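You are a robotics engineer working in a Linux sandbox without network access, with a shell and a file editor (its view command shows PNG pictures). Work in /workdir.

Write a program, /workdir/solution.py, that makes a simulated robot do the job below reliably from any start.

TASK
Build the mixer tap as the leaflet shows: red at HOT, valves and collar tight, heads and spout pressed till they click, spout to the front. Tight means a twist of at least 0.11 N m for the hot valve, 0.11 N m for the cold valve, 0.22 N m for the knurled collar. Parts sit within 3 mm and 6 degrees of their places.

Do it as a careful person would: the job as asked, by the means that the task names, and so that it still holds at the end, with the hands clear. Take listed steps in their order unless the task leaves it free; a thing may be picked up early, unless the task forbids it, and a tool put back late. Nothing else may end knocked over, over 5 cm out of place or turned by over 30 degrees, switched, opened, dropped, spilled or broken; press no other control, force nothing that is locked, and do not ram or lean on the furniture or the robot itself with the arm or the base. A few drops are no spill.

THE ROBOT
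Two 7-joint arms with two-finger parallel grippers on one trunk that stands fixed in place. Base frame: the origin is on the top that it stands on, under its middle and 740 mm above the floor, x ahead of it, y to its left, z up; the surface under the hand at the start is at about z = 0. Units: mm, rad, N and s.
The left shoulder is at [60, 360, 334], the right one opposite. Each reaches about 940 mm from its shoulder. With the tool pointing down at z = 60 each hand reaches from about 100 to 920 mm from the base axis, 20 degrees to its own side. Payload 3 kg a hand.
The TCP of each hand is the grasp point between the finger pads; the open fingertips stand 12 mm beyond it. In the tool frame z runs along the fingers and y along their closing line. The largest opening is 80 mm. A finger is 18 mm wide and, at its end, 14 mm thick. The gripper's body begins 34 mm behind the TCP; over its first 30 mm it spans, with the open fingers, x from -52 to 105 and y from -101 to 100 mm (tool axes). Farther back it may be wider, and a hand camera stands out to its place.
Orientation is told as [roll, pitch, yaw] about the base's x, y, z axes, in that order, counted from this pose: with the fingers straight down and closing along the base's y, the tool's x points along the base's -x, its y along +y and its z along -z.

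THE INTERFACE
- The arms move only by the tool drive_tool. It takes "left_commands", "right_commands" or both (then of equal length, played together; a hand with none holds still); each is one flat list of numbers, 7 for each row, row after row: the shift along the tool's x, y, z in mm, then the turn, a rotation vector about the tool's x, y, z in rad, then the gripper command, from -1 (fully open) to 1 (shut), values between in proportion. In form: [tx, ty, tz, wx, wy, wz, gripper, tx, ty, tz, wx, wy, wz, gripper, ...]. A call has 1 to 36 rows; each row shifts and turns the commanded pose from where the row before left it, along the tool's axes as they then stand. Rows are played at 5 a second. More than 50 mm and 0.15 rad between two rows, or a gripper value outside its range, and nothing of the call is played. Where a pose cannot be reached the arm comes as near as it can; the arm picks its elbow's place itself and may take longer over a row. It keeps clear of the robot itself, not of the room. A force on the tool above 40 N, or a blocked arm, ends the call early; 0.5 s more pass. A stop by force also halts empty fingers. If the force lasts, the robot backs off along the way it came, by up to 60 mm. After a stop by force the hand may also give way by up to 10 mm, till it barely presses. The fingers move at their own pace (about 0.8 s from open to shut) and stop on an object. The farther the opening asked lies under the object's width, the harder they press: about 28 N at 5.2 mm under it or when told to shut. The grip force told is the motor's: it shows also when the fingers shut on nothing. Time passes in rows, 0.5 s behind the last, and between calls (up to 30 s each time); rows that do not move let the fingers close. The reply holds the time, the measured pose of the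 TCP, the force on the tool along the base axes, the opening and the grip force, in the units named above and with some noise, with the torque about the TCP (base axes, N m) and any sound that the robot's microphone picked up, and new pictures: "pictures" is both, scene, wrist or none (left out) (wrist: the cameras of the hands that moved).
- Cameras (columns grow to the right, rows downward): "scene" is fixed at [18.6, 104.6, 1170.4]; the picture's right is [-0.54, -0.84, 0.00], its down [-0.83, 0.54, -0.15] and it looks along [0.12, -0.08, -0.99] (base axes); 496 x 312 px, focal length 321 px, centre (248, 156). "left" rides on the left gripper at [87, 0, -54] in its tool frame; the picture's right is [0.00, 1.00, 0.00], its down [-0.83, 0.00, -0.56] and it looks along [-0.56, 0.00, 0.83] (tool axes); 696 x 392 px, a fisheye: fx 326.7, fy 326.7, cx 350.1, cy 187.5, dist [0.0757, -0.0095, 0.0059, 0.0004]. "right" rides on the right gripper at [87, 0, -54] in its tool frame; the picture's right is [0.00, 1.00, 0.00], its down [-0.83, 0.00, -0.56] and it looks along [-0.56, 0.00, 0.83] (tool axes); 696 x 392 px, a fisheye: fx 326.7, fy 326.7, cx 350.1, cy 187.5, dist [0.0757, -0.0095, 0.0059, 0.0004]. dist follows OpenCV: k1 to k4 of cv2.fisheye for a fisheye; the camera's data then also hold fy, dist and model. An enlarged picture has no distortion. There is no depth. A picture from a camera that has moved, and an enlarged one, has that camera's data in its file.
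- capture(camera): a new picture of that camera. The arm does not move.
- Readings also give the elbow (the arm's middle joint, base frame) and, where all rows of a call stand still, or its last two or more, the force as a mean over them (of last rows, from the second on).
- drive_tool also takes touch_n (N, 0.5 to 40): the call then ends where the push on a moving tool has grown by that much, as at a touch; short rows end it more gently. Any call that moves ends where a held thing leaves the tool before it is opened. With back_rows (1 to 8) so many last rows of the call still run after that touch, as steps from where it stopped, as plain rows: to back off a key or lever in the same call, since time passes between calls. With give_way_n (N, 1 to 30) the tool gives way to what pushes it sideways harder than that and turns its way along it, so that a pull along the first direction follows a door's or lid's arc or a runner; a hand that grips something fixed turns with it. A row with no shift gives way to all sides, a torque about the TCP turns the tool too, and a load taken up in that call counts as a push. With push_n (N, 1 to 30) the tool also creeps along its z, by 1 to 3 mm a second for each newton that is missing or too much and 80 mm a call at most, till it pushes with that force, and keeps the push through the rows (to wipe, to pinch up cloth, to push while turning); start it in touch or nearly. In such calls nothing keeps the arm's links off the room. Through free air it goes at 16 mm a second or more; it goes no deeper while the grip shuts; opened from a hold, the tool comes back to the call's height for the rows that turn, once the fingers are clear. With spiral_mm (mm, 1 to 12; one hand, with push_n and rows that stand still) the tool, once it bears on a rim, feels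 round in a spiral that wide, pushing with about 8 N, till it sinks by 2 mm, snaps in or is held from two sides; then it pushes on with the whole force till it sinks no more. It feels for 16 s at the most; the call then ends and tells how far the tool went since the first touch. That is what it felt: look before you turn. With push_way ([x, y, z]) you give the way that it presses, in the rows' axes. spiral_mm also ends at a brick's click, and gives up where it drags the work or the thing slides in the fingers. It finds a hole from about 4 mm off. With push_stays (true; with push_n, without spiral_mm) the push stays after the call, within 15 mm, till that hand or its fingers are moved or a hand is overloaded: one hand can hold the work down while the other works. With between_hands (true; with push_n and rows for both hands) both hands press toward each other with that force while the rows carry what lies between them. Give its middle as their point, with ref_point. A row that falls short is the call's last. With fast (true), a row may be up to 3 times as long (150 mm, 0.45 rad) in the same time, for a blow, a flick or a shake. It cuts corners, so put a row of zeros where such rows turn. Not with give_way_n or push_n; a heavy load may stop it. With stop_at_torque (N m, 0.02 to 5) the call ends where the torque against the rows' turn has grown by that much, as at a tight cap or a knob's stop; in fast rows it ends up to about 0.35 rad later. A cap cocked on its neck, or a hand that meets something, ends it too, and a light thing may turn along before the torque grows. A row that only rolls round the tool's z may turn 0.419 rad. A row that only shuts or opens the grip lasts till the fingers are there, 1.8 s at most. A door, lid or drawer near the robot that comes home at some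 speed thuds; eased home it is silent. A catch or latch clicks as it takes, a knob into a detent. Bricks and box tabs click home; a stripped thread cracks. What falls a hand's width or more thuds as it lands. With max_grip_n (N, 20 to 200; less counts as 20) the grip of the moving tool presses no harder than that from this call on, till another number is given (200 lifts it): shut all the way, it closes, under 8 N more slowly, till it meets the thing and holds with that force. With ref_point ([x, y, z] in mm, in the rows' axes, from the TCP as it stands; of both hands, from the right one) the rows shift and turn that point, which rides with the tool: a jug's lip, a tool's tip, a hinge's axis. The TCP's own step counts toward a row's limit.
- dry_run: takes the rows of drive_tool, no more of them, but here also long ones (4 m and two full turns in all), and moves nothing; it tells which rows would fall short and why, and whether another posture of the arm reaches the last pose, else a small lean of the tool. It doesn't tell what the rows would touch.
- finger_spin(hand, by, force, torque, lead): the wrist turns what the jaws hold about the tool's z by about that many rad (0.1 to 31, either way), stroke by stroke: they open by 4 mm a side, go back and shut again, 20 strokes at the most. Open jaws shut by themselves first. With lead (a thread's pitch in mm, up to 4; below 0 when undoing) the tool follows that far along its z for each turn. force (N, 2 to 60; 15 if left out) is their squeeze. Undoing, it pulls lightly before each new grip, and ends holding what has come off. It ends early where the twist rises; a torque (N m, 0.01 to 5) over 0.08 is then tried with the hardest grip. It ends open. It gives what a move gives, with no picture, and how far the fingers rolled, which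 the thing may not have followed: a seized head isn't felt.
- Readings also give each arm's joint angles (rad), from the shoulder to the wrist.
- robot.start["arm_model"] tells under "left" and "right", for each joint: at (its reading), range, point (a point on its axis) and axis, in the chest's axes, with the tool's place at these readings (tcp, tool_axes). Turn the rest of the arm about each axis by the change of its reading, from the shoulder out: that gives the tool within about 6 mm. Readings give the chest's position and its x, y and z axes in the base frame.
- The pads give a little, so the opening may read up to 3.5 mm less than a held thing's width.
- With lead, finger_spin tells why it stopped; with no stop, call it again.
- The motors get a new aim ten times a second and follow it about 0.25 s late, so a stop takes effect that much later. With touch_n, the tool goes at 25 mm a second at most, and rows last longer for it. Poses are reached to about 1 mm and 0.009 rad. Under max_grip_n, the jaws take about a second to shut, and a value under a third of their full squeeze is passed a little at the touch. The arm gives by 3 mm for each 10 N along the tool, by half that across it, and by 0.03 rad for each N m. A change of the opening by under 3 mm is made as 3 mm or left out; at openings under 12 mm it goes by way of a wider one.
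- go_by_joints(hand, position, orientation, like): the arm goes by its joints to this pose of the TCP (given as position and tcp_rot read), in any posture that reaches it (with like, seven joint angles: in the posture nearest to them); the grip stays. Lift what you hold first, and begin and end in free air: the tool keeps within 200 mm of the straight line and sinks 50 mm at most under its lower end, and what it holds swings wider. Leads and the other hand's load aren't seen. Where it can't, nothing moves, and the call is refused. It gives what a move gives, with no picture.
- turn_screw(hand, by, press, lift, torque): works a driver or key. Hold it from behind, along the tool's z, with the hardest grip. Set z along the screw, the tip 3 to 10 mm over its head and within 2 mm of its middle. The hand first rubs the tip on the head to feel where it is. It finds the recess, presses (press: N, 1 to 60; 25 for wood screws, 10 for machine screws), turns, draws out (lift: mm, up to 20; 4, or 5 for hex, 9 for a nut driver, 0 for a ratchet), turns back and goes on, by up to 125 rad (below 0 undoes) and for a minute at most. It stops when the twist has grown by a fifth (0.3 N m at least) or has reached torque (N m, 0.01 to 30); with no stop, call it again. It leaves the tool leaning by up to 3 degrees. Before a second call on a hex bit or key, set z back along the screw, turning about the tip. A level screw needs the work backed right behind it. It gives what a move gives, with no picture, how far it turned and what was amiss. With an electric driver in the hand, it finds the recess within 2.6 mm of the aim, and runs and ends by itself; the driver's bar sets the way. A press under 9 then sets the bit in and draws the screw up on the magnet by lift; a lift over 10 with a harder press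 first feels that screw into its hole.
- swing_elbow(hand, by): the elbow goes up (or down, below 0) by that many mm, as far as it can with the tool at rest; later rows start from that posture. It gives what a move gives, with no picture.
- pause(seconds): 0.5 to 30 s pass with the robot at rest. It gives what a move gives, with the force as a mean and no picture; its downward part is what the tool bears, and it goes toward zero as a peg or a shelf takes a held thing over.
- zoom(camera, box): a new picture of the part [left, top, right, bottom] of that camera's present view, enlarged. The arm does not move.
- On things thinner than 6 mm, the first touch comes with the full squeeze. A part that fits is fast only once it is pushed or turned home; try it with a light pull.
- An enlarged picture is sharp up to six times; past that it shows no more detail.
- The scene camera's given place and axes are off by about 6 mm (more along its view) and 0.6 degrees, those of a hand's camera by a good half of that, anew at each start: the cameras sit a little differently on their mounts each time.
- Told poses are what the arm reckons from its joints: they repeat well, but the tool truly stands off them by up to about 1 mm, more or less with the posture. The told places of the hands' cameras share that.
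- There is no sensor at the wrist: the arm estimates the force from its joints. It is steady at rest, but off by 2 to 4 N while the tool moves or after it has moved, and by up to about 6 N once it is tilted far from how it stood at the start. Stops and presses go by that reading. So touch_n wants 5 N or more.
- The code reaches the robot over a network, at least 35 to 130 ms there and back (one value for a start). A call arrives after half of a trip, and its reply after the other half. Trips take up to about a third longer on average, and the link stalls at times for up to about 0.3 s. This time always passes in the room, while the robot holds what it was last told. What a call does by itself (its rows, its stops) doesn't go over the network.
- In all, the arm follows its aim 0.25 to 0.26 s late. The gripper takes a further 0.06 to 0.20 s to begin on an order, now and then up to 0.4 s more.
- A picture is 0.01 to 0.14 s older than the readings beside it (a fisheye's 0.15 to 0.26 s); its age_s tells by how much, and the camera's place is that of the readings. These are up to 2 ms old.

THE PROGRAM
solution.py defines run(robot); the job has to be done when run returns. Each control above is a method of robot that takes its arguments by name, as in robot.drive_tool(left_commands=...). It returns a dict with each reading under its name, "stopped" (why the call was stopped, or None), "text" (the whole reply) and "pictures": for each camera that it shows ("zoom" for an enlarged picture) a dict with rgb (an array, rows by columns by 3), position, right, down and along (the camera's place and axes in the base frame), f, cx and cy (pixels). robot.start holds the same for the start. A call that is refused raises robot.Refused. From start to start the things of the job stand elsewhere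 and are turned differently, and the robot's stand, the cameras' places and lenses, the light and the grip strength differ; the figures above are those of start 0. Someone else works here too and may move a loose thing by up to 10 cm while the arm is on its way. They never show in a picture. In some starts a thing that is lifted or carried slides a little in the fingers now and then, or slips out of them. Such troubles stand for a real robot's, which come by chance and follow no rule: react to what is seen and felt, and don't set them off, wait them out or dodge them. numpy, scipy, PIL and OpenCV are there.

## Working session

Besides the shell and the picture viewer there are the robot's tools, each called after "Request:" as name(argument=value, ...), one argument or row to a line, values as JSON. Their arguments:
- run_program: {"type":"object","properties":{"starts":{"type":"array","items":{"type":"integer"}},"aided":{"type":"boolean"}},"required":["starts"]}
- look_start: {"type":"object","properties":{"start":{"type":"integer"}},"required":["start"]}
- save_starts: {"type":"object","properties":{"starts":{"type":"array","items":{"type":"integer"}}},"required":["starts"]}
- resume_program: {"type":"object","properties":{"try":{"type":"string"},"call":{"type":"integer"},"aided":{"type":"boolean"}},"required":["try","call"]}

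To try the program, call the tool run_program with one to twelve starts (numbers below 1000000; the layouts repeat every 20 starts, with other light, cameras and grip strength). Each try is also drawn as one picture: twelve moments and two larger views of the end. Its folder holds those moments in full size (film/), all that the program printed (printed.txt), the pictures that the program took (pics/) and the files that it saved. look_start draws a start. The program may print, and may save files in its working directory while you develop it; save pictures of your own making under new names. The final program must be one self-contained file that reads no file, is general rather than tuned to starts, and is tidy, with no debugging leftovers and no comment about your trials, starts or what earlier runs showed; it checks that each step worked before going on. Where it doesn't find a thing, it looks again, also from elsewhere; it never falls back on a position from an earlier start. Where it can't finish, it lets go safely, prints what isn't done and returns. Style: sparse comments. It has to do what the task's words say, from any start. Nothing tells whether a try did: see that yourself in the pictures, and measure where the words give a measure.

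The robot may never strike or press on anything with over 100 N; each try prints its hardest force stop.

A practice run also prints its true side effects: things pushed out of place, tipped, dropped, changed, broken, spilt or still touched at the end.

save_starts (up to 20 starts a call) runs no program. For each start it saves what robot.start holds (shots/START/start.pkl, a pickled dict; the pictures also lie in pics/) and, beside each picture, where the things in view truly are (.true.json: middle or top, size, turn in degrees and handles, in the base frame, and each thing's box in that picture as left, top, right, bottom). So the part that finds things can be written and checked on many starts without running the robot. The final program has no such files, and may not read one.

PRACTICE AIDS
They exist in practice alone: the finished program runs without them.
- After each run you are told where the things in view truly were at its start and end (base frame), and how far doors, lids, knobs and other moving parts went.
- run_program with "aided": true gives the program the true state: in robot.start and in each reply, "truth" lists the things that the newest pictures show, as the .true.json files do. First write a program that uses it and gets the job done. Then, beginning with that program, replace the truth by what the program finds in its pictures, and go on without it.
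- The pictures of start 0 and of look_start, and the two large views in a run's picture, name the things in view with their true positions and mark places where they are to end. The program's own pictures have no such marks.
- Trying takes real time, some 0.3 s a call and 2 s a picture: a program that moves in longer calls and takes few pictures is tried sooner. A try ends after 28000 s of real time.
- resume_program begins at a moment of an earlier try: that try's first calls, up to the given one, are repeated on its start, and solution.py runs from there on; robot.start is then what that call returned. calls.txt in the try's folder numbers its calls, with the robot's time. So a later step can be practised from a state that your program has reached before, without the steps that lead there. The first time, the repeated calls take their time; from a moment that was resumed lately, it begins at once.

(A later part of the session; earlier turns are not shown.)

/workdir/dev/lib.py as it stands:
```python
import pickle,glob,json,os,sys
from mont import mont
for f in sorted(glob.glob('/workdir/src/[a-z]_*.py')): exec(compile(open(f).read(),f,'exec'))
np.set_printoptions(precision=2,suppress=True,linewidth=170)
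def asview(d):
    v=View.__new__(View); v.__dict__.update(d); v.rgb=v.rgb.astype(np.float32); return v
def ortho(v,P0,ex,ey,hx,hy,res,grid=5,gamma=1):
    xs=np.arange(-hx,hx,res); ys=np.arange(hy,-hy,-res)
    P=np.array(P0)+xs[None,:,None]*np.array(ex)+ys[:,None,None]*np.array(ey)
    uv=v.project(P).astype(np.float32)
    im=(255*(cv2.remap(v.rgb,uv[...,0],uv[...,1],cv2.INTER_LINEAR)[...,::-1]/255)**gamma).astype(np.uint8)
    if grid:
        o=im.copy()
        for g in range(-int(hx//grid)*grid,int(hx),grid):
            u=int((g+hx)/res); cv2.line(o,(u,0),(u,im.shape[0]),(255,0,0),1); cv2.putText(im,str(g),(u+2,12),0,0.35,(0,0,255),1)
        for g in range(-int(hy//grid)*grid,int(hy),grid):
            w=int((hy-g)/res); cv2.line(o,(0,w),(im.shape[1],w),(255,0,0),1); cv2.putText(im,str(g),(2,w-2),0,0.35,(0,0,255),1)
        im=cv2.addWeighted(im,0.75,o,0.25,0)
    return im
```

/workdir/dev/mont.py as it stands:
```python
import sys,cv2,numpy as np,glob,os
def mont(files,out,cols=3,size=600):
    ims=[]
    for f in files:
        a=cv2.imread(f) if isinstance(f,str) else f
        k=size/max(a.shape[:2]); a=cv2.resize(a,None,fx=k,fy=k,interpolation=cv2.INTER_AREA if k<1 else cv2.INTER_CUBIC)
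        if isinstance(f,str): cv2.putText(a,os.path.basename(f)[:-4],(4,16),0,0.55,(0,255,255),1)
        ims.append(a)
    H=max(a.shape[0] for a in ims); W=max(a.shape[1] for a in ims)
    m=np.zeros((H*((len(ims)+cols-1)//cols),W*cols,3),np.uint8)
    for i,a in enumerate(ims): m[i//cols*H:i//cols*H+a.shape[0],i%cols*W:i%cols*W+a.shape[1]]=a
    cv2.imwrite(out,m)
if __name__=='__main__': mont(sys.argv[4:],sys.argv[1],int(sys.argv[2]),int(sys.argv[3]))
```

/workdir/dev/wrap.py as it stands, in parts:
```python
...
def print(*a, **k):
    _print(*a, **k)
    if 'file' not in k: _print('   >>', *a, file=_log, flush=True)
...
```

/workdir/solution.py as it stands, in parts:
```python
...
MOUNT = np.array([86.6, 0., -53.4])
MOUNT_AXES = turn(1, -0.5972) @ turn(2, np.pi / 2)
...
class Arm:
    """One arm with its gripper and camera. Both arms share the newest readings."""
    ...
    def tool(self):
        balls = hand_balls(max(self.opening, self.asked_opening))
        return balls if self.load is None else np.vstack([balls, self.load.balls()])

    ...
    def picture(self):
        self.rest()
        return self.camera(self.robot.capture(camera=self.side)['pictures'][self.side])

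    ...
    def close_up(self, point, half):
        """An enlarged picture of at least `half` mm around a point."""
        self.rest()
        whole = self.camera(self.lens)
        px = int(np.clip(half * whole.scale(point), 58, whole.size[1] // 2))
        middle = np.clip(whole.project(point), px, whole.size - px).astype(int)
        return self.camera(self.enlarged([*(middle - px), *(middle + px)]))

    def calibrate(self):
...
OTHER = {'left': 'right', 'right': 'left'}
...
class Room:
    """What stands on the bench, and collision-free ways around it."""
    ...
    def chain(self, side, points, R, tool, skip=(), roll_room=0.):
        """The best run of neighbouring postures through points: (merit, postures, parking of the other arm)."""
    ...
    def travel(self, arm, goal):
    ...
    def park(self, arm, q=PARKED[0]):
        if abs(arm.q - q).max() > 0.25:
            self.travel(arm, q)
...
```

View /workdir/tmp/a.png

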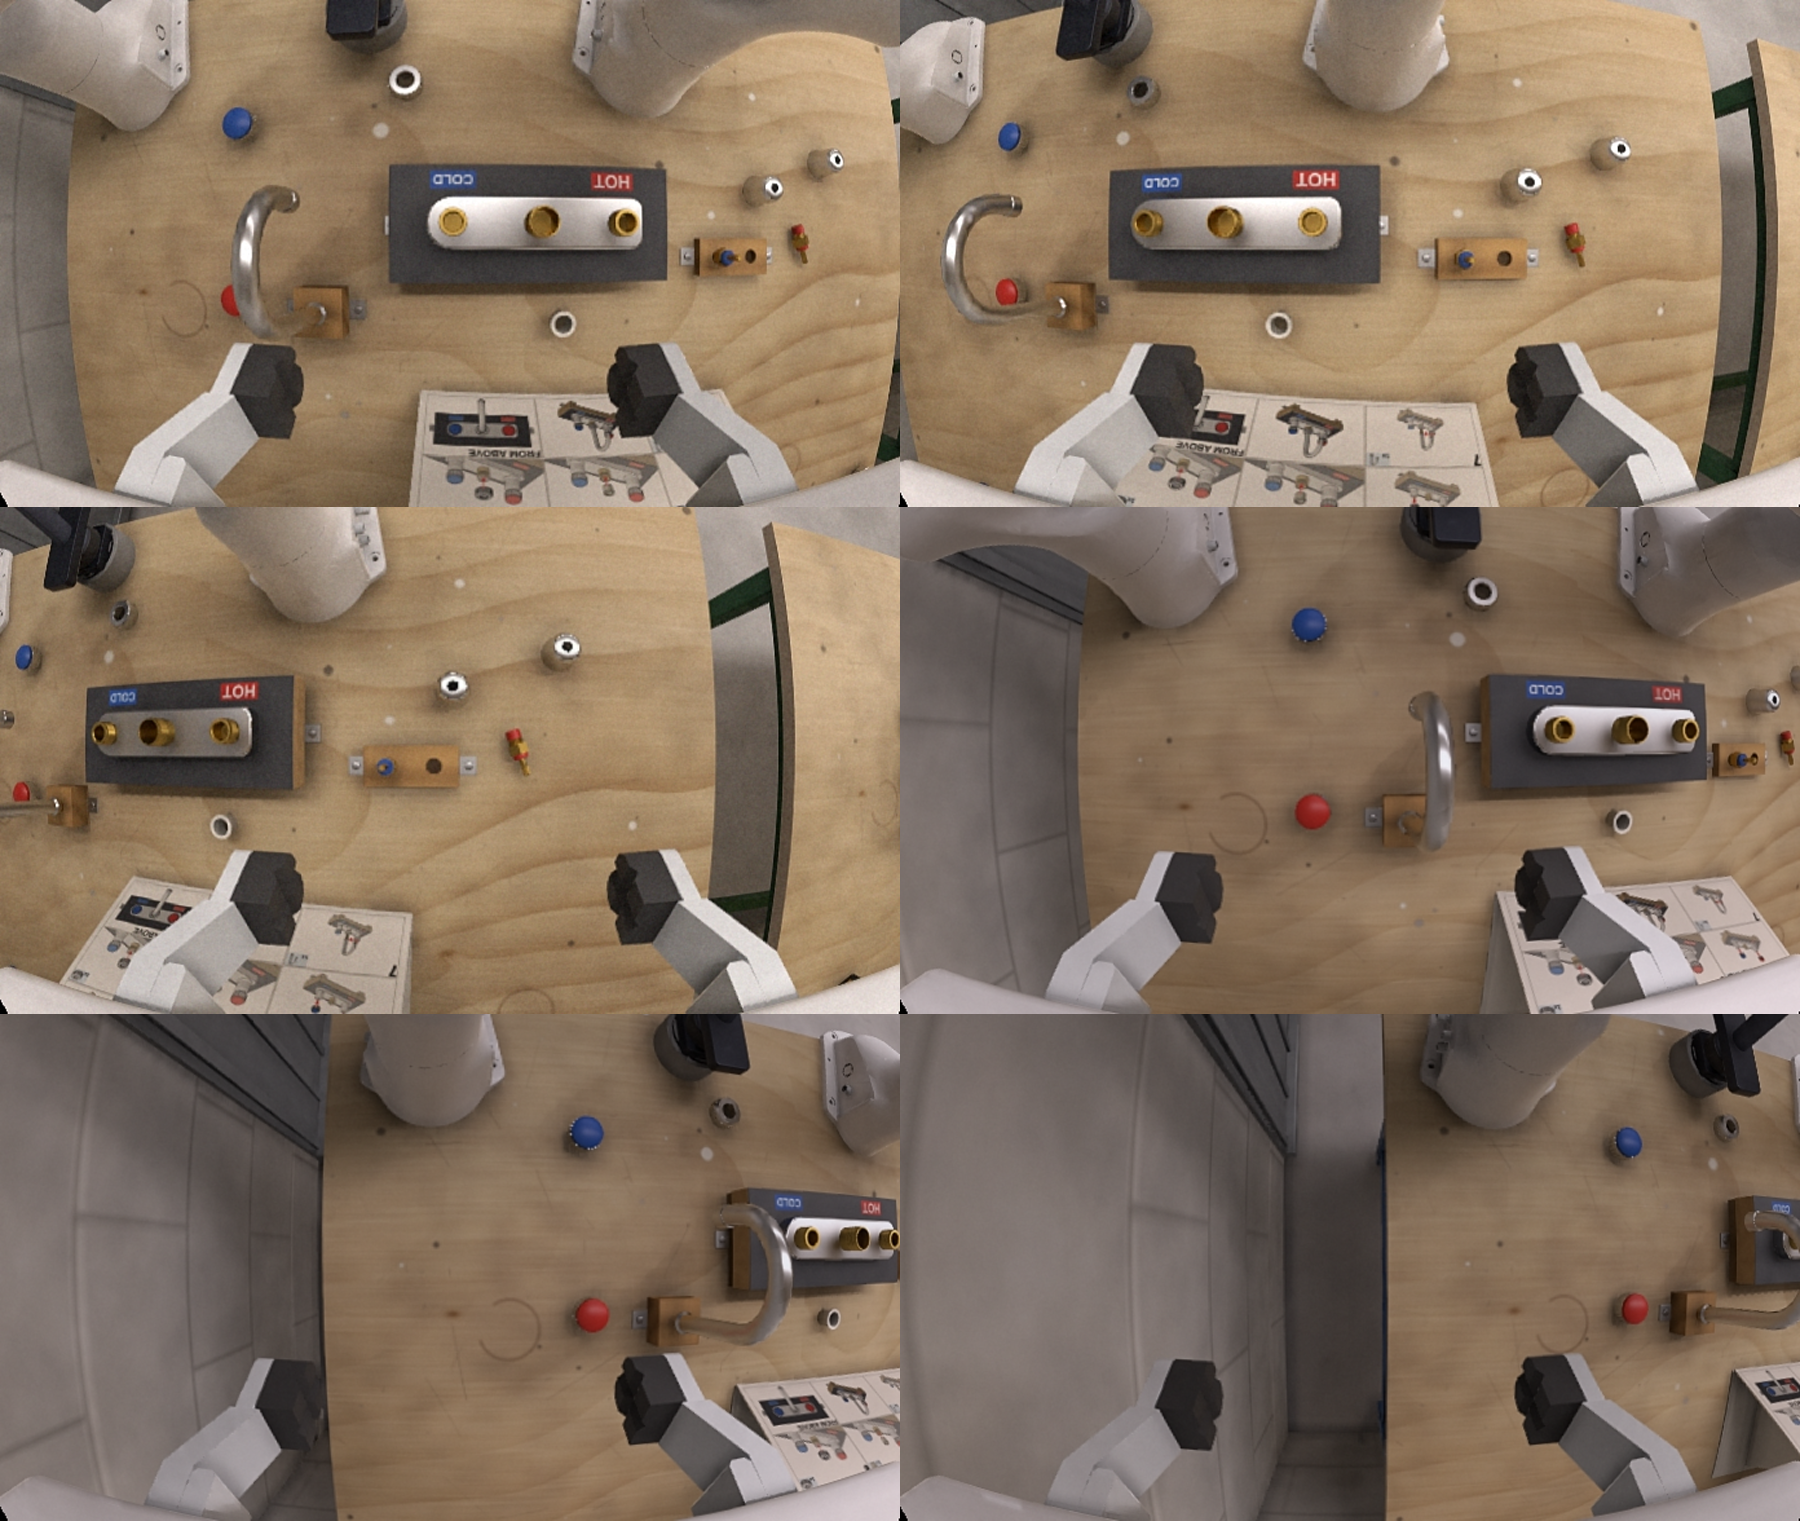

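```bash
cd /workdir && cat > dev/s1.py <<'E'
import pickle, time
def pack(v): return dict(v.__dict__, rgb=v.rgb.astype(np.uint8))
def things_of(t): return t['things'] if isinstance(t, dict) else t
def run(robot):
    readings = dict(robot.start)
    arms = {s: Arm(robot, s, readings) for s in OTHER}
    room = Room(arms)
    out = []; zooms = []; truth = {}
    first = 'left' if arms['left'].p[1] + arms['right'].p[1] > 0 else 'right'
    room.park(arms[OTHER[first]])
    for side in (first, OTHER[first]):
        arm = arms[side]; s = 1 if side == 'left' else -1
        ok = arm.calibrate()
        if not ok: print('CALIB FAILED')
        R = np.array([[0, 1, 0], [1, 0, 0], [0, 0, -1.]]) @ MOUNT_AXES.T
        for y in (110, 330, 540):
            p = np.array([290, s * y, 520]) - R @ MOUNT
            c = room.chain(side, [p], R, arm.tool())
            room.travel(arm, c[1][0])
            v = arm.picture(); out.append(pack(v))
            ts = things_of(robot.truth or [])
            for t in ts:
                truth[(t['name'], round(t['centre'][0] / 5), round(t['centre'][1] / 5))] = t
                if abs(t['centre'][1] - s * y) < 220 and t['name'] not in ('leaflet', 'thread tape reel'):
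                    zooms.append(dict(pack(arm.close_up(np.array(t['centre']), 120 if 'spout' in t['name'] and 'swan' in t['name'] else 45)), thing=t))
        room.park(arm)
    pickle.dump((out, zooms, list(truth.values())), open('survey.pkl', 'wb'))
E
cat src/[a-e]_*.py dev/s1.py dev/wrap.py > solution.py
```

```text
(no output)
```

Request:
run_program(
  starts=[0,1,2,3,4,5,6,7,8,9],
  aided=true,
)

```text
start 0: the program ran to its end; ended at 56 s after 69 calls; force stops 0; side effects: none; picture: runs/013_start0/film.png
truly, at the start (base frame, mm): valve shroud middle [186.0, 77.0, 22.0], turned -69.0 degrees; spout bush middle [124.0, 192.0, 13.0], turned 69.0 degrees; hot valve middle [384.0, 489.0, 11.0], turned -19.0 degrees; hot tap head middle [366.0, -278.0, 16.0], turned 123.0 degrees; cold valve middle [315.0, 363.0, 33.0], turned -90.0 degrees; cold tap head middle [250.0, -230.0, 16.0], turned 176.0 degrees; knurled collar middle [193.0, 6.0, 10.0], turned -77.0 degrees; swan neck spout middle [317.0, -150.0, 115.0], turned -90.0 degrees; leaflet middle [578.0, 74.0, 133.0], turned -93.0 degrees; thread tape reel middle [740.0, -410.0, 8.0], turned -90.0 degrees
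truly, at the end (base frame, mm): valve shroud middle [186.0, 77.0, 22.0], turned -69.0 degrees; valve shroud middle [210.0, 495.0, 22.0], turned -96.0 degrees; spout bush middle [124.0, 192.0, 13.0], turned 69.0 degrees; hot valve middle [384.0, 489.0, 11.0], turned -19.0 degrees; hot tap head middle [366.0, -278.0, 16.0], turned 123.0 degrees; cold valve middle [315.0, 363.0, 33.0], turned -90.0 degrees; cold tap head middle [250.0, -230.0, 16.0], turned 176.0 degrees; knurled collar middle [193.0, 6.0, 10.0], turned -77.0 degrees; swan neck spout middle [317.0, -150.0, 115.0], turned -90.0 degrees

start 1: the program ran to its end; ended at 58 s after 66 calls; force stops 0; side effects: none; picture: runs/013_start1/film.png
truly, at the start (base frame, mm): valve shroud middle [223.0, 540.0, 22.0], turned -171.0 degrees; valve shroud middle [175.0, 674.0, 22.0], turned 5.0 degrees; spout bush middle [394.0, 243.0, 13.0], turned -30.0 degrees; hot valve middle [299.0, 621.0, 11.0], turned 109.0 degrees; hot tap head middle [369.0, -164.0, 16.0], turned -91.0 degrees; cold valve middle [315.0, 463.0, 33.0], turned -90.0 degrees; knurled collar middle [95.0, 51.0, 10.0], turned -73.0 degrees; swan neck spout middle [317.0, -50.0, 115.0], turned -90.0 degrees; leaflet middle [588.0, 275.0, 133.0], turned -93.0 degrees
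truly, at the end (base frame, mm): valve shroud middle [223.0, 540.0, 22.0], turned -171.0 degrees; valve shroud middle [175.0, 674.0, 22.0], turned 5.0 degrees; spout bush middle [394.0, 243.0, 13.0], turned -30.0 degrees; hot valve middle [299.0, 621.0, 11.0], turned 109.0 degrees; hot tap head middle [369.0, -164.0, 16.0], turned -91.0 degrees; cold valve middle [315.0, 463.0, 33.0], turned -90.0 degrees; cold tap head middle [143.0, -167.0, 16.0], turned 18.0 degrees; knurled collar middle [95.0, 51.0, 10.0], turned -73.0 degrees; swan neck spout middle [317.0, -50.0, 115.0], turned -90.0 degrees

start 2: the program ran to its end; ended at 53 s after 67 calls; force stops 0; side effects: none; picture: runs/013_start2/film.png
truly, at the start (base frame, mm): valve shroud middle [112.0, 108.0, 22.0], turned 117.0 degrees; valve shroud middle [384.0, 203.0, 22.0], turned -145.0 degrees; spout bush middle [148.0, 224.0, 13.0], turned -162.0 degrees; hot valve middle [442.0, 341.0, 11.0], turned 73.0 degrees; hot tap head middle [400.0, -371.0, 16.0], turned -119.0 degrees; cold valve middle [315.0, 263.0, 33.0], turned -90.0 degrees; cold tap head middle [289.0, -351.0, 16.0], turned -76.0 degrees; knurled collar middle [131.0, -226.0, 10.0], turned -77.0 degrees; swan neck spout middle [317.0, -250.0, 115.0], turned -90.0 degrees; leaflet middle [594.0, 8.0, 133.0], turned -71.0 degrees
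truly, at the end (base frame, mm): valve shroud middle [112.0, 108.0, 22.0], turned 117.0 degrees; valve shroud middle [384.0, 203.0, 22.0], turned -145.0 degrees; spout bush middle [148.0, 224.0, 13.0], turned -162.0 degrees; hot valve middle [442.0, 341.0, 11.0], turned 73.0 degrees; hot tap head middle [400.0, -371.0, 16.0], turned -119.0 degrees; cold valve middle [315.0, 263.0, 33.0], turned -90.0 degrees; cold tap head middle [289.0, -351.0, 16.0], turned -76.0 degrees; knurled collar middle [131.0, -226.0, 10.0], turned -77.0 degrees; swan neck spout middle [317.0, -250.0, 115.0], turned -90.0 degrees

start 3: the program ran to its end; ended at 57 s after 67 calls; force stops 0; side effects: none; picture: runs/013_start3/film.png
truly, at the start (base frame, mm): valve shroud middle [416.0, 249.0, 22.0], turned -103.0 degrees; valve shroud middle [420.0, 374.0, 22.0], turned 26.0 degrees; spout bush middle [125.0, 577.0, 13.0], turned -53.0 degrees; hot valve middle [315.0, 518.0, 33.0], turned -90.0 degrees; hot tap head middle [311.0, -173.0, 16.0], turned -98.0 degrees; cold valve middle [329.0, 398.0, 12.0], turned 39.0 degrees; cold tap head middle [195.0, -134.0, 16.0], turned 166.0 degrees; knurled collar middle [108.0, -18.0, 10.0], turned -129.0 degrees; swan neck spout middle [317.0, -50.0, 115.0], turned -90.0 degrees; leaflet middle [578.0, 194.0, 133.0], turned -94.0 degrees
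truly, at the end (base frame, mm): valve shroud middle [416.0, 249.0, 22.0], turned -103.0 degrees; valve shroud middle [420.0, 374.0, 22.0], turned 26.0 degrees; spout bush middle [125.0, 577.0, 13.0], turned -53.0 degrees; hot valve middle [315.0, 518.0, 33.0], turned -90.0 degrees; hot tap head middle [311.0, -173.0, 16.0], turned -98.0 degrees; cold valve middle [329.0, 398.0, 12.0], turned 39.0 degrees; cold tap head middle [195.0, -134.0, 16.0], turned 166.0 degrees; knurled collar middle [108.0, -18.0, 10.0], turned -129.0 degrees; swan neck spout middle [317.0, -50.0, 115.0], turned -90.0 degrees

start 4: the program ran to its end; ended at 61 s after 69 calls; force stops 0; side effects: none; picture: runs/013_start4/film.png
truly, at the start (base frame, mm): valve shroud middle [95.0, 95.0, 22.0], turned 105.0 degrees; valve shroud middle [366.0, 206.0, 22.0], turned -32.0 degrees; spout bush middle [92.0, 179.0, 13.0], turned -63.0 degrees; hot valve middle [333.0, 481.0, 11.0], turned 149.0 degrees; hot tap head middle [296.0, -206.0, 16.0], turned -81.0 degrees; cold valve middle [315.0, 363.0, 33.0], turned -90.0 degrees; cold tap head middle [121.0, -114.0, 16.0], turned 153.0 degrees; knurled collar middle [137.0, -42.0, 10.0], turned -76.0 degrees; swan neck spout middle [317.0, -150.0, 115.0], turned -90.0 degrees; leaflet middle [608.0, 133.0, 133.0], turned -91.0 degrees
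truly, at the end (base frame, mm): valve shroud middle [95.0, 95.0, 22.0], turned 105.0 degrees; valve shroud middle [366.0, 206.0, 22.0], turned -32.0 degrees; spout bush middle [92.0, 179.0, 13.0], turned -63.0 degrees; hot valve middle [333.0, 481.0, 11.0], turned 149.0 degrees; hot tap head middle [296.0, -206.0, 16.0], turned -81.0 degrees; cold valve middle [315.0, 363.0, 33.0], turned -90.0 degrees; cold tap head middle [121.0, -114.0, 16.0], turned 153.0 degrees; knurled collar middle [137.0, -42.0, 10.0], turned -76.0 degrees; swan neck spout middle [317.0, -150.0, 115.0], turned -90.0 degrees

start 5: the program ran to its end; ended at 60 s after 68 calls; force stops 0; side effects: none; picture: runs/013_start5/film.png
truly, at the start (base frame, mm): valve shroud middle [68.0, 150.0, 22.0], turned -160.0 degrees; valve shroud middle [412.0, 377.0, 22.0], turned -7.0 degrees; spout bush middle [490.0, 432.0, 13.0], turned -74.0 degrees; hot valve middle [254.0, 569.0, 11.0], turned -175.0 degrees; hot tap head middle [381.0, -260.0, 16.0], turned -114.0 degrees; cold valve middle [315.0, 363.0, 33.0], turned -90.0 degrees; cold tap head middle [268.0, -223.0, 16.0], turned -55.0 degrees; knurled collar middle [125.0, -97.0, 10.0], turned -106.0 degrees; swan neck spout middle [317.0, -150.0, 115.0], turned -90.0 degrees; leaflet middle [544.0, 96.0, 133.0], turned -85.0 degrees; thread tape reel middle [740.0, -410.0, 8.0], turned -90.0 degrees
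truly, at the end (base frame, mm): valve shroud middle [68.0, 150.0, 22.0], turned -160.0 degrees; valve shroud middle [412.0, 377.0, 22.0], turned -7.0 degrees; spout bush middle [490.0, 432.0, 13.0], turned -74.0 degrees; hot valve middle [254.0, 569.0, 11.0], turned -175.0 degrees; hot tap head middle [381.0, -260.0, 16.0], turned -114.0 degrees; cold valve middle [315.0, 363.0, 33.0], turned -90.0 degrees; cold tap head middle [268.0, -223.0, 16.0], turned -55.0 degrees; knurled collar middle [125.0, -97.0, 10.0], turned -106.0 degrees; swan neck spout middle [317.0, -150.0, 115.0], turned -90.0 degrees

start 6: the program ran to its end; ended at 57 s after 66 calls; force stops 0; side effects: none; picture: runs/013_start6/film.png
truly, at the start (base frame, mm): valve shroud middle [375.0, 291.0, 22.0], turned -36.0 degrees; valve shroud middle [210.0, 319.0, 22.0], turned 98.0 degrees; spout bush middle [211.0, 563.0, 13.0], turned 146.0 degrees; hot valve middle [315.0, 418.0, 33.0], turned -90.0 degrees; hot tap head middle [326.0, -248.0, 16.0], turned -87.0 degrees; cold valve middle [315.0, 363.0, 33.0], turned -90.0 degrees; cold tap head middle [206.0, -273.0, 16.0], turned -114.0 degrees; knurled collar middle [105.0, -38.0, 10.0], turned -125.0 degrees; swan neck spout middle [317.0, -150.0, 115.0], turned -90.0 degrees; leaflet middle [566.0, 40.0, 133.0], turned -76.0 degrees
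truly, at the end (base frame, mm): valve shroud middle [375.0, 291.0, 22.0], turned -36.0 degrees; valve shroud middle [210.0, 319.0, 22.0], turned 98.0 degrees; spout bush middle [211.0, 563.0, 13.0], turned 146.0 degrees; hot valve middle [315.0, 418.0, 33.0], turned -90.0 degrees; hot tap head middle [326.0, -248.0, 16.0], turned -87.0 degrees; cold valve middle [315.0, 363.0, 33.0], turned -90.0 degrees; cold tap head middle [206.0, -273.0, 16.0], turned -114.0 degrees; knurled collar middle [105.0, -38.0, 10.0], turned -125.0 degrees; swan neck spout middle [317.0, -150.0, 115.0], turned -90.0 degrees

start 7: the program ran to its end; ended at 61 s after 68 calls; force stops 0; side effects: none; picture: runs/013_start7/film.png
truly, at the start (base frame, mm): valve shroud middle [371.0, 166.0, 22.0], turned 5.0 degrees; valve shroud middle [149.0, 253.0, 22.0], turned -2.0 degrees; spout bush middle [110.0, 122.0, 13.0], turned -8.0 degrees; hot valve middle [315.0, 418.0, 33.0], turned -90.0 degrees; hot tap head middle [431.0, -225.0, 16.0], turned -89.0 degrees; cold valve middle [315.0, 363.0, 33.0], turned -90.0 degrees; cold tap head middle [134.0, -128.0, 16.0], turned -127.0 degrees; knurled collar middle [161.0, 11.0, 10.0], turned -90.0 degrees; swan neck spout middle [317.0, -150.0, 115.0], turned -90.0 degrees; leaflet middle [543.0, 196.0, 133.0], turned -86.0 degrees; thread tape reel middle [740.0, -410.0, 8.0], turned -90.0 degrees
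truly, at the end (base frame, mm): valve shroud middle [371.0, 166.0, 22.0], turned 5.0 degrees; valve shroud middle [149.0, 253.0, 22.0], turned -2.0 degrees; spout bush middle [110.0, 122.0, 13.0], turned -8.0 degrees; hot valve middle [315.0, 418.0, 33.0], turned -90.0 degrees; hot tap head middle [431.0, -225.0, 16.0], turned -89.0 degrees; cold valve middle [315.0, 363.0, 33.0], turned -90.0 degrees; cold tap head middle [134.0, -128.0, 16.0], turned -127.0 degrees; knurled collar middle [161.0, 11.0, 10.0], turned -90.0 degrees; swan neck spout middle [317.0, -150.0, 115.0], turned -90.0 degrees

start 8: the program ran to its end; ended at 52 s after 64 calls; force stops 0; side effects: none; picture: runs/013_start8/film.png
truly, at the start (base frame, mm): valve shroud middle [206.0, 161.0, 22.0], turned 167.0 degrees; valve shroud middle [60.0, -102.0, 22.0], turned 144.0 degrees; spout bush middle [415.0, -68.0, 13.0], turned -124.0 degrees; hot valve middle [315.0, 118.0, 33.0], turned -90.0 degrees; hot tap head middle [358.0, -571.0, 16.0], turned -51.0 degrees; cold valve middle [306.0, -29.0, 11.0], turned 95.0 degrees; cold tap head middle [267.0, -551.0, 16.0], turned -105.0 degrees; knurled collar middle [185.0, -334.0, 10.0], turned -56.0 degrees; swan neck spout middle [317.0, -450.0, 115.0], turned -90.0 degrees; leaflet middle [609.0, -101.0, 133.0], turned -78.0 degrees
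truly, at the end (base frame, mm): valve shroud middle [206.0, 161.0, 22.0], turned 167.0 degrees; valve shroud middle [60.0, -102.0, 22.0], turned 144.0 degrees; spout bush middle [415.0, -68.0, 13.0], turned -124.0 degrees; hot valve middle [315.0, 118.0, 33.0], turned -90.0 degrees; hot tap head middle [358.0, -571.0, 16.0], turned -51.0 degrees; cold valve middle [306.0, -29.0, 11.0], turned 95.0 degrees; cold tap head middle [267.0, -551.0, 16.0], turned -105.0 degrees; knurled collar middle [185.0, -334.0, 10.0], turned -56.0 degrees; swan neck spout middle [317.0, -450.0, 115.0], turned -90.0 degrees

start 9: the program ran to its end; ended at 60 s after 69 calls; force stops 0; side effects: none; picture: runs/013_start9/film.png
truly, at the start (base frame, mm): valve shroud middle [420.0, 509.0, 22.0], turned 150.0 degrees; valve shroud middle [188.0, 248.0, 22.0], turned 68.0 degrees; spout bush middle [230.0, 472.0, 13.0], turned -71.0 degrees; hot valve middle [432.0, 603.0, 11.0], turned 81.0 degrees; hot tap head middle [454.0, -111.0, 16.0], turned 149.0 degrees; cold valve middle [315.0, 463.0, 33.0], turned -90.0 degrees; cold tap head middle [182.0, -153.0, 16.0], turned -88.0 degrees; knurled collar middle [114.0, 73.0, 10.0], turned -117.0 degrees; swan neck spout middle [317.0, -50.0, 115.0], turned -90.0 degrees; leaflet middle [559.0, 233.0, 133.0], turned -91.0 degrees
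truly, at the end (base frame, mm): valve shroud middle [420.0, 509.0, 22.0], turned 150.0 degrees; valve shroud middle [188.0, 248.0, 22.0], turned 68.0 degrees; spout bush middle [230.0, 472.0, 13.0], turned -71.0 degrees; hot valve middle [432.0, 603.0, 11.0], turned 81.0 degrees; hot tap head middle [454.0, -111.0, 16.0], turned 149.0 degrees; cold valve middle [315.0, 463.0, 33.0], turned -90.0 degrees; cold tap head middle [182.0, -153.0, 16.0], turned -88.0 degrees; knurled collar middle [114.0, 73.0, 10.0], turned -117.0 degrees; swan neck spout middle [317.0, -50.0, 115.0], turned -90.0 degrees
```

Request:
run_program(
  starts=[10,11,12,13,14,15,16,17,18,19],
  aided=true,
)

```text
start 10: the program ran to its end; ended at 54 s after 67 calls; force stops 0; side effects: none; picture: runs/014_start10/film.png
truly, at the start (base frame, mm): valve shroud middle [220.0, 111.0, 22.0], turned 141.0 degrees; valve shroud middle [135.0, 174.0, 22.0], turned 104.0 degrees; hot valve middle [315.0, 218.0, 33.0], turned -90.0 degrees; hot tap head middle [395.0, -475.0, 16.0], turned -170.0 degrees; cold valve middle [300.0, 100.0, 11.0], turned 53.0 degrees; cold tap head middle [279.0, -442.0, 16.0], turned -69.0 degrees; knurled collar middle [85.0, -204.0, 10.0], turned -58.0 degrees; swan neck spout middle [317.0, -350.0, 115.0], turned -90.0 degrees; leaflet middle [565.0, -156.0, 133.0], turned -76.0 degrees
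truly, at the end (base frame, mm): valve shroud middle [220.0, 111.0, 22.0], turned 141.0 degrees; valve shroud middle [135.0, 174.0, 22.0], turned 104.0 degrees; spout bush middle [190.0, 245.0, 13.0], turned 91.0 degrees; hot valve middle [315.0, 218.0, 33.0], turned -90.0 degrees; hot tap head middle [395.0, -475.0, 16.0], turned -170.0 degrees; cold valve middle [300.0, 100.0, 11.0], turned 53.0 degrees; cold tap head middle [279.0, -442.0, 16.0], turned -69.0 degrees; knurled collar middle [85.0, -204.0, 10.0], turned -58.0 degrees; swan neck spout middle [317.0, -350.0, 115.0], turned -90.0 degrees

start 11: the program ran to its end; ended at 53 s after 68 calls; force stops 0; side effects: none; picture: runs/014_start11/film.png
truly, at the start (base frame, mm): valve shroud middle [391.0, 424.0, 22.0], turned -35.0 degrees; valve shroud middle [188.0, 137.0, 22.0], turned 74.0 degrees; spout bush middle [374.0, 196.0, 13.0], turned -87.0 degrees; hot valve middle [311.0, 382.0, 11.0], turned -110.0 degrees; hot tap head middle [310.0, -333.0, 16.0], turned -98.0 degrees; cold valve middle [315.0, 263.0, 33.0], turned -90.0 degrees; cold tap head middle [222.0, -330.0, 16.0], turned -120.0 degrees; knurled collar middle [174.0, -141.0, 10.0], turned -93.0 degrees; swan neck spout middle [317.0, -250.0, 115.0], turned -90.0 degrees; leaflet middle [589.0, 78.0, 133.0], turned -105.0 degrees; thread tape reel middle [740.0, -510.0, 8.0], turned -90.0 degrees
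truly, at the end (base frame, mm): valve shroud middle [391.0, 424.0, 22.0], turned -35.0 degrees; valve shroud middle [188.0, 137.0, 22.0], turned 74.0 degrees; spout bush middle [374.0, 196.0, 13.0], turned -87.0 degrees; hot valve middle [311.0, 382.0, 11.0], turned -110.0 degrees; hot tap head middle [310.0, -333.0, 16.0], turned -98.0 degrees; cold valve middle [315.0, 263.0, 33.0], turned -90.0 degrees; cold tap head middle [222.0, -330.0, 16.0], turned -120.0 degrees; knurled collar middle [174.0, -141.0, 10.0], turned -93.0 degrees; swan neck spout middle [317.0, -250.0, 115.0], turned -90.0 degrees

start 12: the program ran to its end; ended at 58 s after 69 calls; force stops 0; side effects: none; picture: runs/014_start12/film.png
truly, at the start (base frame, mm): valve shroud middle [430.0, 220.0, 22.0], turned -117.0 degrees; valve shroud middle [364.0, 133.0, 22.0], turned 157.0 degrees; spout bush middle [104.0, 209.0, 13.0], turned -149.0 degrees; hot valve middle [315.0, 418.0, 33.0], turned -90.0 degrees; hot tap head middle [324.0, -260.0, 16.0], turned -81.0 degrees; cold valve middle [315.0, 363.0, 33.0], turned -90.0 degrees; cold tap head middle [188.0, -241.0, 16.0], turned -117.0 degrees; knurled collar middle [101.0, -9.0, 10.0], turned -122.0 degrees; swan neck spout middle [317.0, -150.0, 115.0], turned -90.0 degrees; leaflet middle [614.0, 35.0, 133.0], turned -102.0 degrees
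truly, at the end (base frame, mm): valve shroud middle [430.0, 220.0, 22.0], turned -117.0 degrees; valve shroud middle [364.0, 133.0, 22.0], turned 157.0 degrees; spout bush middle [104.0, 209.0, 13.0], turned -149.0 degrees; hot valve middle [315.0, 418.0, 33.0], turned -90.0 degrees; hot tap head middle [324.0, -260.0, 16.0], turned -81.0 degrees; cold valve middle [315.0, 363.0, 33.0], turned -90.0 degrees; cold tap head middle [188.0, -241.0, 16.0], turned -117.0 degrees; knurled collar middle [101.0, -9.0, 10.0], turned -122.0 degrees; swan neck spout middle [317.0, -150.0, 115.0], turned -90.0 degrees

start 13: the program ran to its end; ended at 53 s after 65 calls; force stops 0; side effects: none; picture: runs/014_start13/film.png
truly, at the start (base frame, mm): valve shroud middle [245.0, 552.0, 22.0], turned -76.0 degrees; valve shroud middle [87.0, 543.0, 22.0], turned 107.0 degrees; spout bush middle [363.0, 349.0, 13.0], turned 179.0 degrees; hot valve middle [315.0, 518.0, 33.0], turned -90.0 degrees; hot tap head middle [299.0, -127.0, 16.0], turned -62.0 degrees; cold valve middle [307.0, 397.0, 11.0], turned 156.0 degrees; cold tap head middle [143.0, -13.0, 16.0], turned 12.0 degrees; knurled collar middle [172.0, 59.0, 10.0], turned -106.0 degrees; swan neck spout middle [317.0, -50.0, 115.0], turned -90.0 degrees; leaflet middle [573.0, 358.0, 133.0], turned -93.0 degrees
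truly, at the end (base frame, mm): valve shroud middle [245.0, 552.0, 22.0], turned -76.0 degrees; valve shroud middle [87.0, 543.0, 22.0], turned 107.0 degrees; spout bush middle [363.0, 349.0, 13.0], turned 179.0 degrees; hot valve middle [315.0, 518.0, 33.0], turned -90.0 degrees; hot tap head middle [299.0, -127.0, 16.0], turned -62.0 degrees; cold valve middle [307.0, 397.0, 11.0], turned 156.0 degrees; cold tap head middle [143.0, -13.0, 16.0], turned 12.0 degrees; knurled collar middle [172.0, 59.0, 10.0], turned -106.0 degrees; swan neck spout middle [317.0, -50.0, 115.0], turned -90.0 degrees

start 14: the program ran to its end; ended at 59 s after 69 calls; force stops 0; side effects: none; picture: runs/014_start14/film.png
truly, at the start (base frame, mm): valve shroud middle [401.0, 421.0, 22.0], turned 81.0 degrees; valve shroud middle [197.0, 425.0, 22.0], turned -98.0 degrees; spout bush middle [236.0, 546.0, 13.0], turned -168.0 degrees; hot valve middle [315.0, 518.0, 33.0], turned -90.0 degrees; hot tap head middle [304.0, -143.0, 16.0], turned -105.0 degrees; cold valve middle [395.0, 359.0, 11.0], turned -113.0 degrees; cold tap head middle [149.0, -135.0, 16.0], turned -72.0 degrees; knurled collar middle [187.0, 96.0, 10.0], turned -81.0 degrees; swan neck spout middle [317.0, -50.0, 115.0], turned -90.0 degrees; leaflet middle [546.0, 373.0, 133.0], turned -91.0 degrees
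truly, at the end (base frame, mm): valve shroud middle [401.0, 421.0, 22.0], turned 81.0 degrees; valve shroud middle [197.0, 425.0, 22.0], turned -98.0 degrees; spout bush middle [236.0, 546.0, 13.0], turned -168.0 degrees; hot valve middle [315.0, 518.0, 33.0], turned -90.0 degrees; hot tap head middle [304.0, -143.0, 16.0], turned -105.0 degrees; cold valve middle [395.0, 359.0, 11.0], turned -113.0 degrees; cold tap head middle [149.0, -135.0, 16.0], turned -72.0 degrees; knurled collar middle [187.0, 96.0, 10.0], turned -81.0 degrees; swan neck spout middle [317.0, -50.0, 115.0], turned -90.0 degrees

start 15: the program ran to its end; ended at 59 s after 69 calls; force stops 0; side effects: none; picture: runs/014_start15/film.png
truly, at the start (base frame, mm): valve shroud middle [427.0, 92.0, 22.0], turned -115.0 degrees; valve shroud middle [411.0, 399.0, 22.0], turned -109.0 degrees; spout bush middle [100.0, 218.0, 13.0], turned 76.0 degrees; hot valve middle [315.0, 418.0, 33.0], turned -90.0 degrees; hot tap head middle [356.0, -255.0, 16.0], turned -62.0 degrees; cold valve middle [333.0, 289.0, 11.0], turned 23.0 degrees; cold tap head middle [182.0, -235.0, 16.0], turned -80.0 degrees; knurled collar middle [108.0, -24.0, 10.0], turned -123.0 degrees; swan neck spout middle [317.0, -150.0, 115.0], turned -90.0 degrees; leaflet middle [622.0, 111.0, 133.0], turned -87.0 degrees; thread tape reel middle [740.0, -410.0, 8.0], turned -90.0 degrees
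truly, at the end (base frame, mm): valve shroud middle [427.0, 92.0, 22.0], turned -115.0 degrees; valve shroud middle [411.0, 399.0, 22.0], turned -109.0 degrees; spout bush middle [100.0, 218.0, 13.0], turned 76.0 degrees; hot valve middle [315.0, 418.0, 33.0], turned -90.0 degrees; hot tap head middle [356.0, -255.0, 16.0], turned -62.0 degrees; cold valve middle [333.0, 289.0, 11.0], turned 23.0 degrees; cold tap head middle [182.0, -235.0, 16.0], turned -80.0 degrees; knurled collar middle [108.0, -24.0, 10.0], turned -123.0 degrees; swan neck spout middle [317.0, -150.0, 115.0], turned -90.0 degrees

start 16: the program ran to its end; ended at 57 s after 67 calls; force stops 0; side effects: none; picture: runs/014_start16/film.png
truly, at the start (base frame, mm): valve shroud middle [80.0, 134.0, 22.0], turned -34.0 degrees; valve shroud middle [464.0, 243.0, 22.0], turned 94.0 degrees; spout bush middle [370.0, 232.0, 13.0], turned -101.0 degrees; hot valve middle [413.0, 551.0, 11.0], turned 21.0 degrees; hot tap head middle [358.0, -241.0, 16.0], turned -118.0 degrees; cold valve middle [315.0, 363.0, 33.0], turned -90.0 degrees; cold tap head middle [105.0, -190.0, 16.0], turned -130.0 degrees; knurled collar middle [114.0, -97.0, 10.0], turned -105.0 degrees; swan neck spout middle [317.0, -150.0, 115.0], turned -90.0 degrees; leaflet middle [605.0, 54.0, 133.0], turned -91.0 degrees; thread tape reel middle [740.0, -410.0, 8.0], turned -90.0 degrees
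truly, at the end (base frame, mm): valve shroud middle [80.0, 134.0, 22.0], turned -34.0 degrees; valve shroud middle [464.0, 243.0, 22.0], turned 94.0 degrees; spout bush middle [370.0, 232.0, 13.0], turned -101.0 degrees; hot valve middle [413.0, 551.0, 11.0], turned 21.0 degrees; hot tap head middle [358.0, -241.0, 16.0], turned -118.0 degrees; cold valve middle [315.0, 363.0, 33.0], turned -90.0 degrees; cold tap head middle [105.0, -190.0, 16.0], turned -130.0 degrees; knurled collar middle [114.0, -97.0, 10.0], turned -105.0 degrees; swan neck spout middle [317.0, -150.0, 115.0], turned -90.0 degrees

start 17: the program ran to its end; ended at 58 s after 68 calls; force stops 0; side effects: none; picture: runs/014_start17/film.png
truly, at the start (base frame, mm): valve shroud middle [321.0, -5.0, 22.0], turned -171.0 degrees; valve shroud middle [320.0, 128.0, 22.0], turned 175.0 degrees; spout bush middle [8.0, 195.0, 13.0], turned 42.0 degrees; hot valve middle [265.0, 368.0, 33.0], turned -90.0 degrees; hot tap head middle [267.0, -295.0, 16.0], turned -71.0 degrees; cold valve middle [265.0, 313.0, 33.0], turned -90.0 degrees; cold tap head middle [92.0, -167.0, 16.0], turned -67.0 degrees; knurled collar middle [163.0, -175.0, 10.0], turned -90.0 degrees; swan neck spout middle [267.0, -200.0, 115.0], turned -90.0 degrees; leaflet middle [534.0, -19.0, 133.0], turned -79.0 degrees; thread tape reel middle [690.0, -460.0, 8.0], turned -90.0 degrees
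truly, at the end (base frame, mm): valve shroud middle [321.0, -5.0, 22.0], turned -171.0 degrees; valve shroud middle [320.0, 128.0, 22.0], turned 175.0 degrees; spout bush middle [8.0, 195.0, 13.0], turned 42.0 degrees; hot valve middle [265.0, 368.0, 33.0], turned -90.0 degrees; hot tap head middle [267.0, -295.0, 16.0], turned -71.0 degrees; cold valve middle [265.0, 313.0, 33.0], turned -90.0 degrees; cold tap head middle [92.0, -167.0, 16.0], turned -67.0 degrees; knurled collar middle [163.0, -175.0, 10.0], turned -90.0 degrees; swan neck spout middle [267.0, -200.0, 115.0], turned -90.0 degrees

start 18: the program ran to its end; ended at 60 s after 69 calls; force stops 0; side effects: none; picture: runs/014_start18/film.png
truly, at the start (base frame, mm): valve shroud middle [200.0, -1.0, 22.0], turned -100.0 degrees; valve shroud middle [69.0, 141.0, 22.0], turned -74.0 degrees; spout bush middle [378.0, 151.0, 13.0], turned 1.0 degrees; hot valve middle [232.0, 161.0, 11.0], turned -95.0 degrees; hot tap head middle [326.0, -527.0, 16.0], turned -71.0 degrees; cold valve middle [315.0, 63.0, 33.0], turned -90.0 degrees; cold tap head middle [249.0, -539.0, 16.0], turned -105.0 degrees; knurled collar middle [200.0, -450.0, 10.0], turned -61.0 degrees; swan neck spout middle [317.0, -450.0, 115.0], turned -90.0 degrees; leaflet middle [570.0, -207.0, 133.0], turned -104.0 degrees
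truly, at the end (base frame, mm): valve shroud middle [200.0, -1.0, 22.0], turned -100.0 degrees; valve shroud middle [69.0, 141.0, 22.0], turned -74.0 degrees; spout bush middle [378.0, 151.0, 13.0], turned 1.0 degrees; hot valve middle [232.0, 161.0, 11.0], turned -95.0 degrees; hot tap head middle [326.0, -527.0, 16.0], turned -71.0 degrees; cold valve middle [315.0, 63.0, 33.0], turned -90.0 degrees; cold tap head middle [249.0, -539.0, 16.0], turned -105.0 degrees; knurled collar middle [200.0, -450.0, 10.0], turned -61.0 degrees; swan neck spout middle [317.0, -450.0, 115.0], turned -90.0 degrees

start 19: the program ran to its end; ended at 59 s after 71 calls; force stops 0; side effects: none; picture: runs/014_start19/film.png
truly, at the start (base frame, mm): valve shroud middle [185.0, 260.0, 22.0], turned 35.0 degrees; valve shroud middle [167.0, -41.0, 22.0], turned -151.0 degrees; spout bush middle [115.0, 176.0, 13.0], turned 140.0 degrees; hot valve middle [233.0, 332.0, 11.0], turned -76.0 degrees; hot tap head middle [347.0, -390.0, 16.0], turned -51.0 degrees; cold valve middle [315.0, 263.0, 33.0], turned -90.0 degrees; cold tap head middle [246.0, -321.0, 16.0], turned -58.0 degrees; knurled collar middle [208.0, -252.0, 10.0], turned -87.0 degrees; swan neck spout middle [317.0, -250.0, 115.0], turned -90.0 degrees; leaflet middle [562.0, -32.0, 133.0], turned -101.0 degrees; thread tape reel middle [740.0, -510.0, 8.0], turned -90.0 degrees
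truly, at the end (base frame, mm): valve shroud middle [185.0, 260.0, 22.0], turned 35.0 degrees; valve shroud middle [167.0, -41.0, 22.0], turned -151.0 degrees; spout bush middle [115.0, 176.0, 13.0], turned 140.0 degrees; hot valve middle [233.0, 332.0, 11.0], turned -76.0 degrees; hot tap head middle [347.0, -390.0, 16.0], turned -51.0 degrees; cold valve middle [315.0, 263.0, 33.0], turned -90.0 degrees; cold tap head middle [246.0, -321.0, 16.0], turned -58.0 degrees; knurled collar middle [208.0, -252.0, 10.0], turned -87.0 degrees; swan neck spout middle [317.0, -250.0, 115.0], turned -90.0 degrees
```

```bash
cd /workdir && mkdir -p data && for i in $(seq 0 19); do cp runs/01[34]_start$i/survey.pkl data/s$i.pkl; done; grep -h -E "REFUSED|leant|stopped|short" runs/01[34]_*/log.txt | cut -c1-200 | head; cd dev; cat >> lib.py <<'E'
def survey_data(i):
    out,zooms,truth=pickle.load(open(f'/workdir/data/s{i}.pkl','rb'))
    return [asview(v) for v in out],[asview(v) for v in zooms],truth
E
python3 - <<'E'
from lib import *
Z=[z for i in range(20) for z in survey_data(i)[1]]
rows=[]
for n in ('valve shroud','knurled collar','spout bush','hot valve','cold valve'):
    zs=[z for z in Z if z.thing['name']==n]
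    k=np.linspace(0,len(zs)-1,20).astype(int)
    rows+= [zs[j].rgb[198:498,198:498,::-1].astype(np.uint8) for j in k]
mont(rows,'../tmp/a.png',10,190)
E
```

```text
(no output)
```

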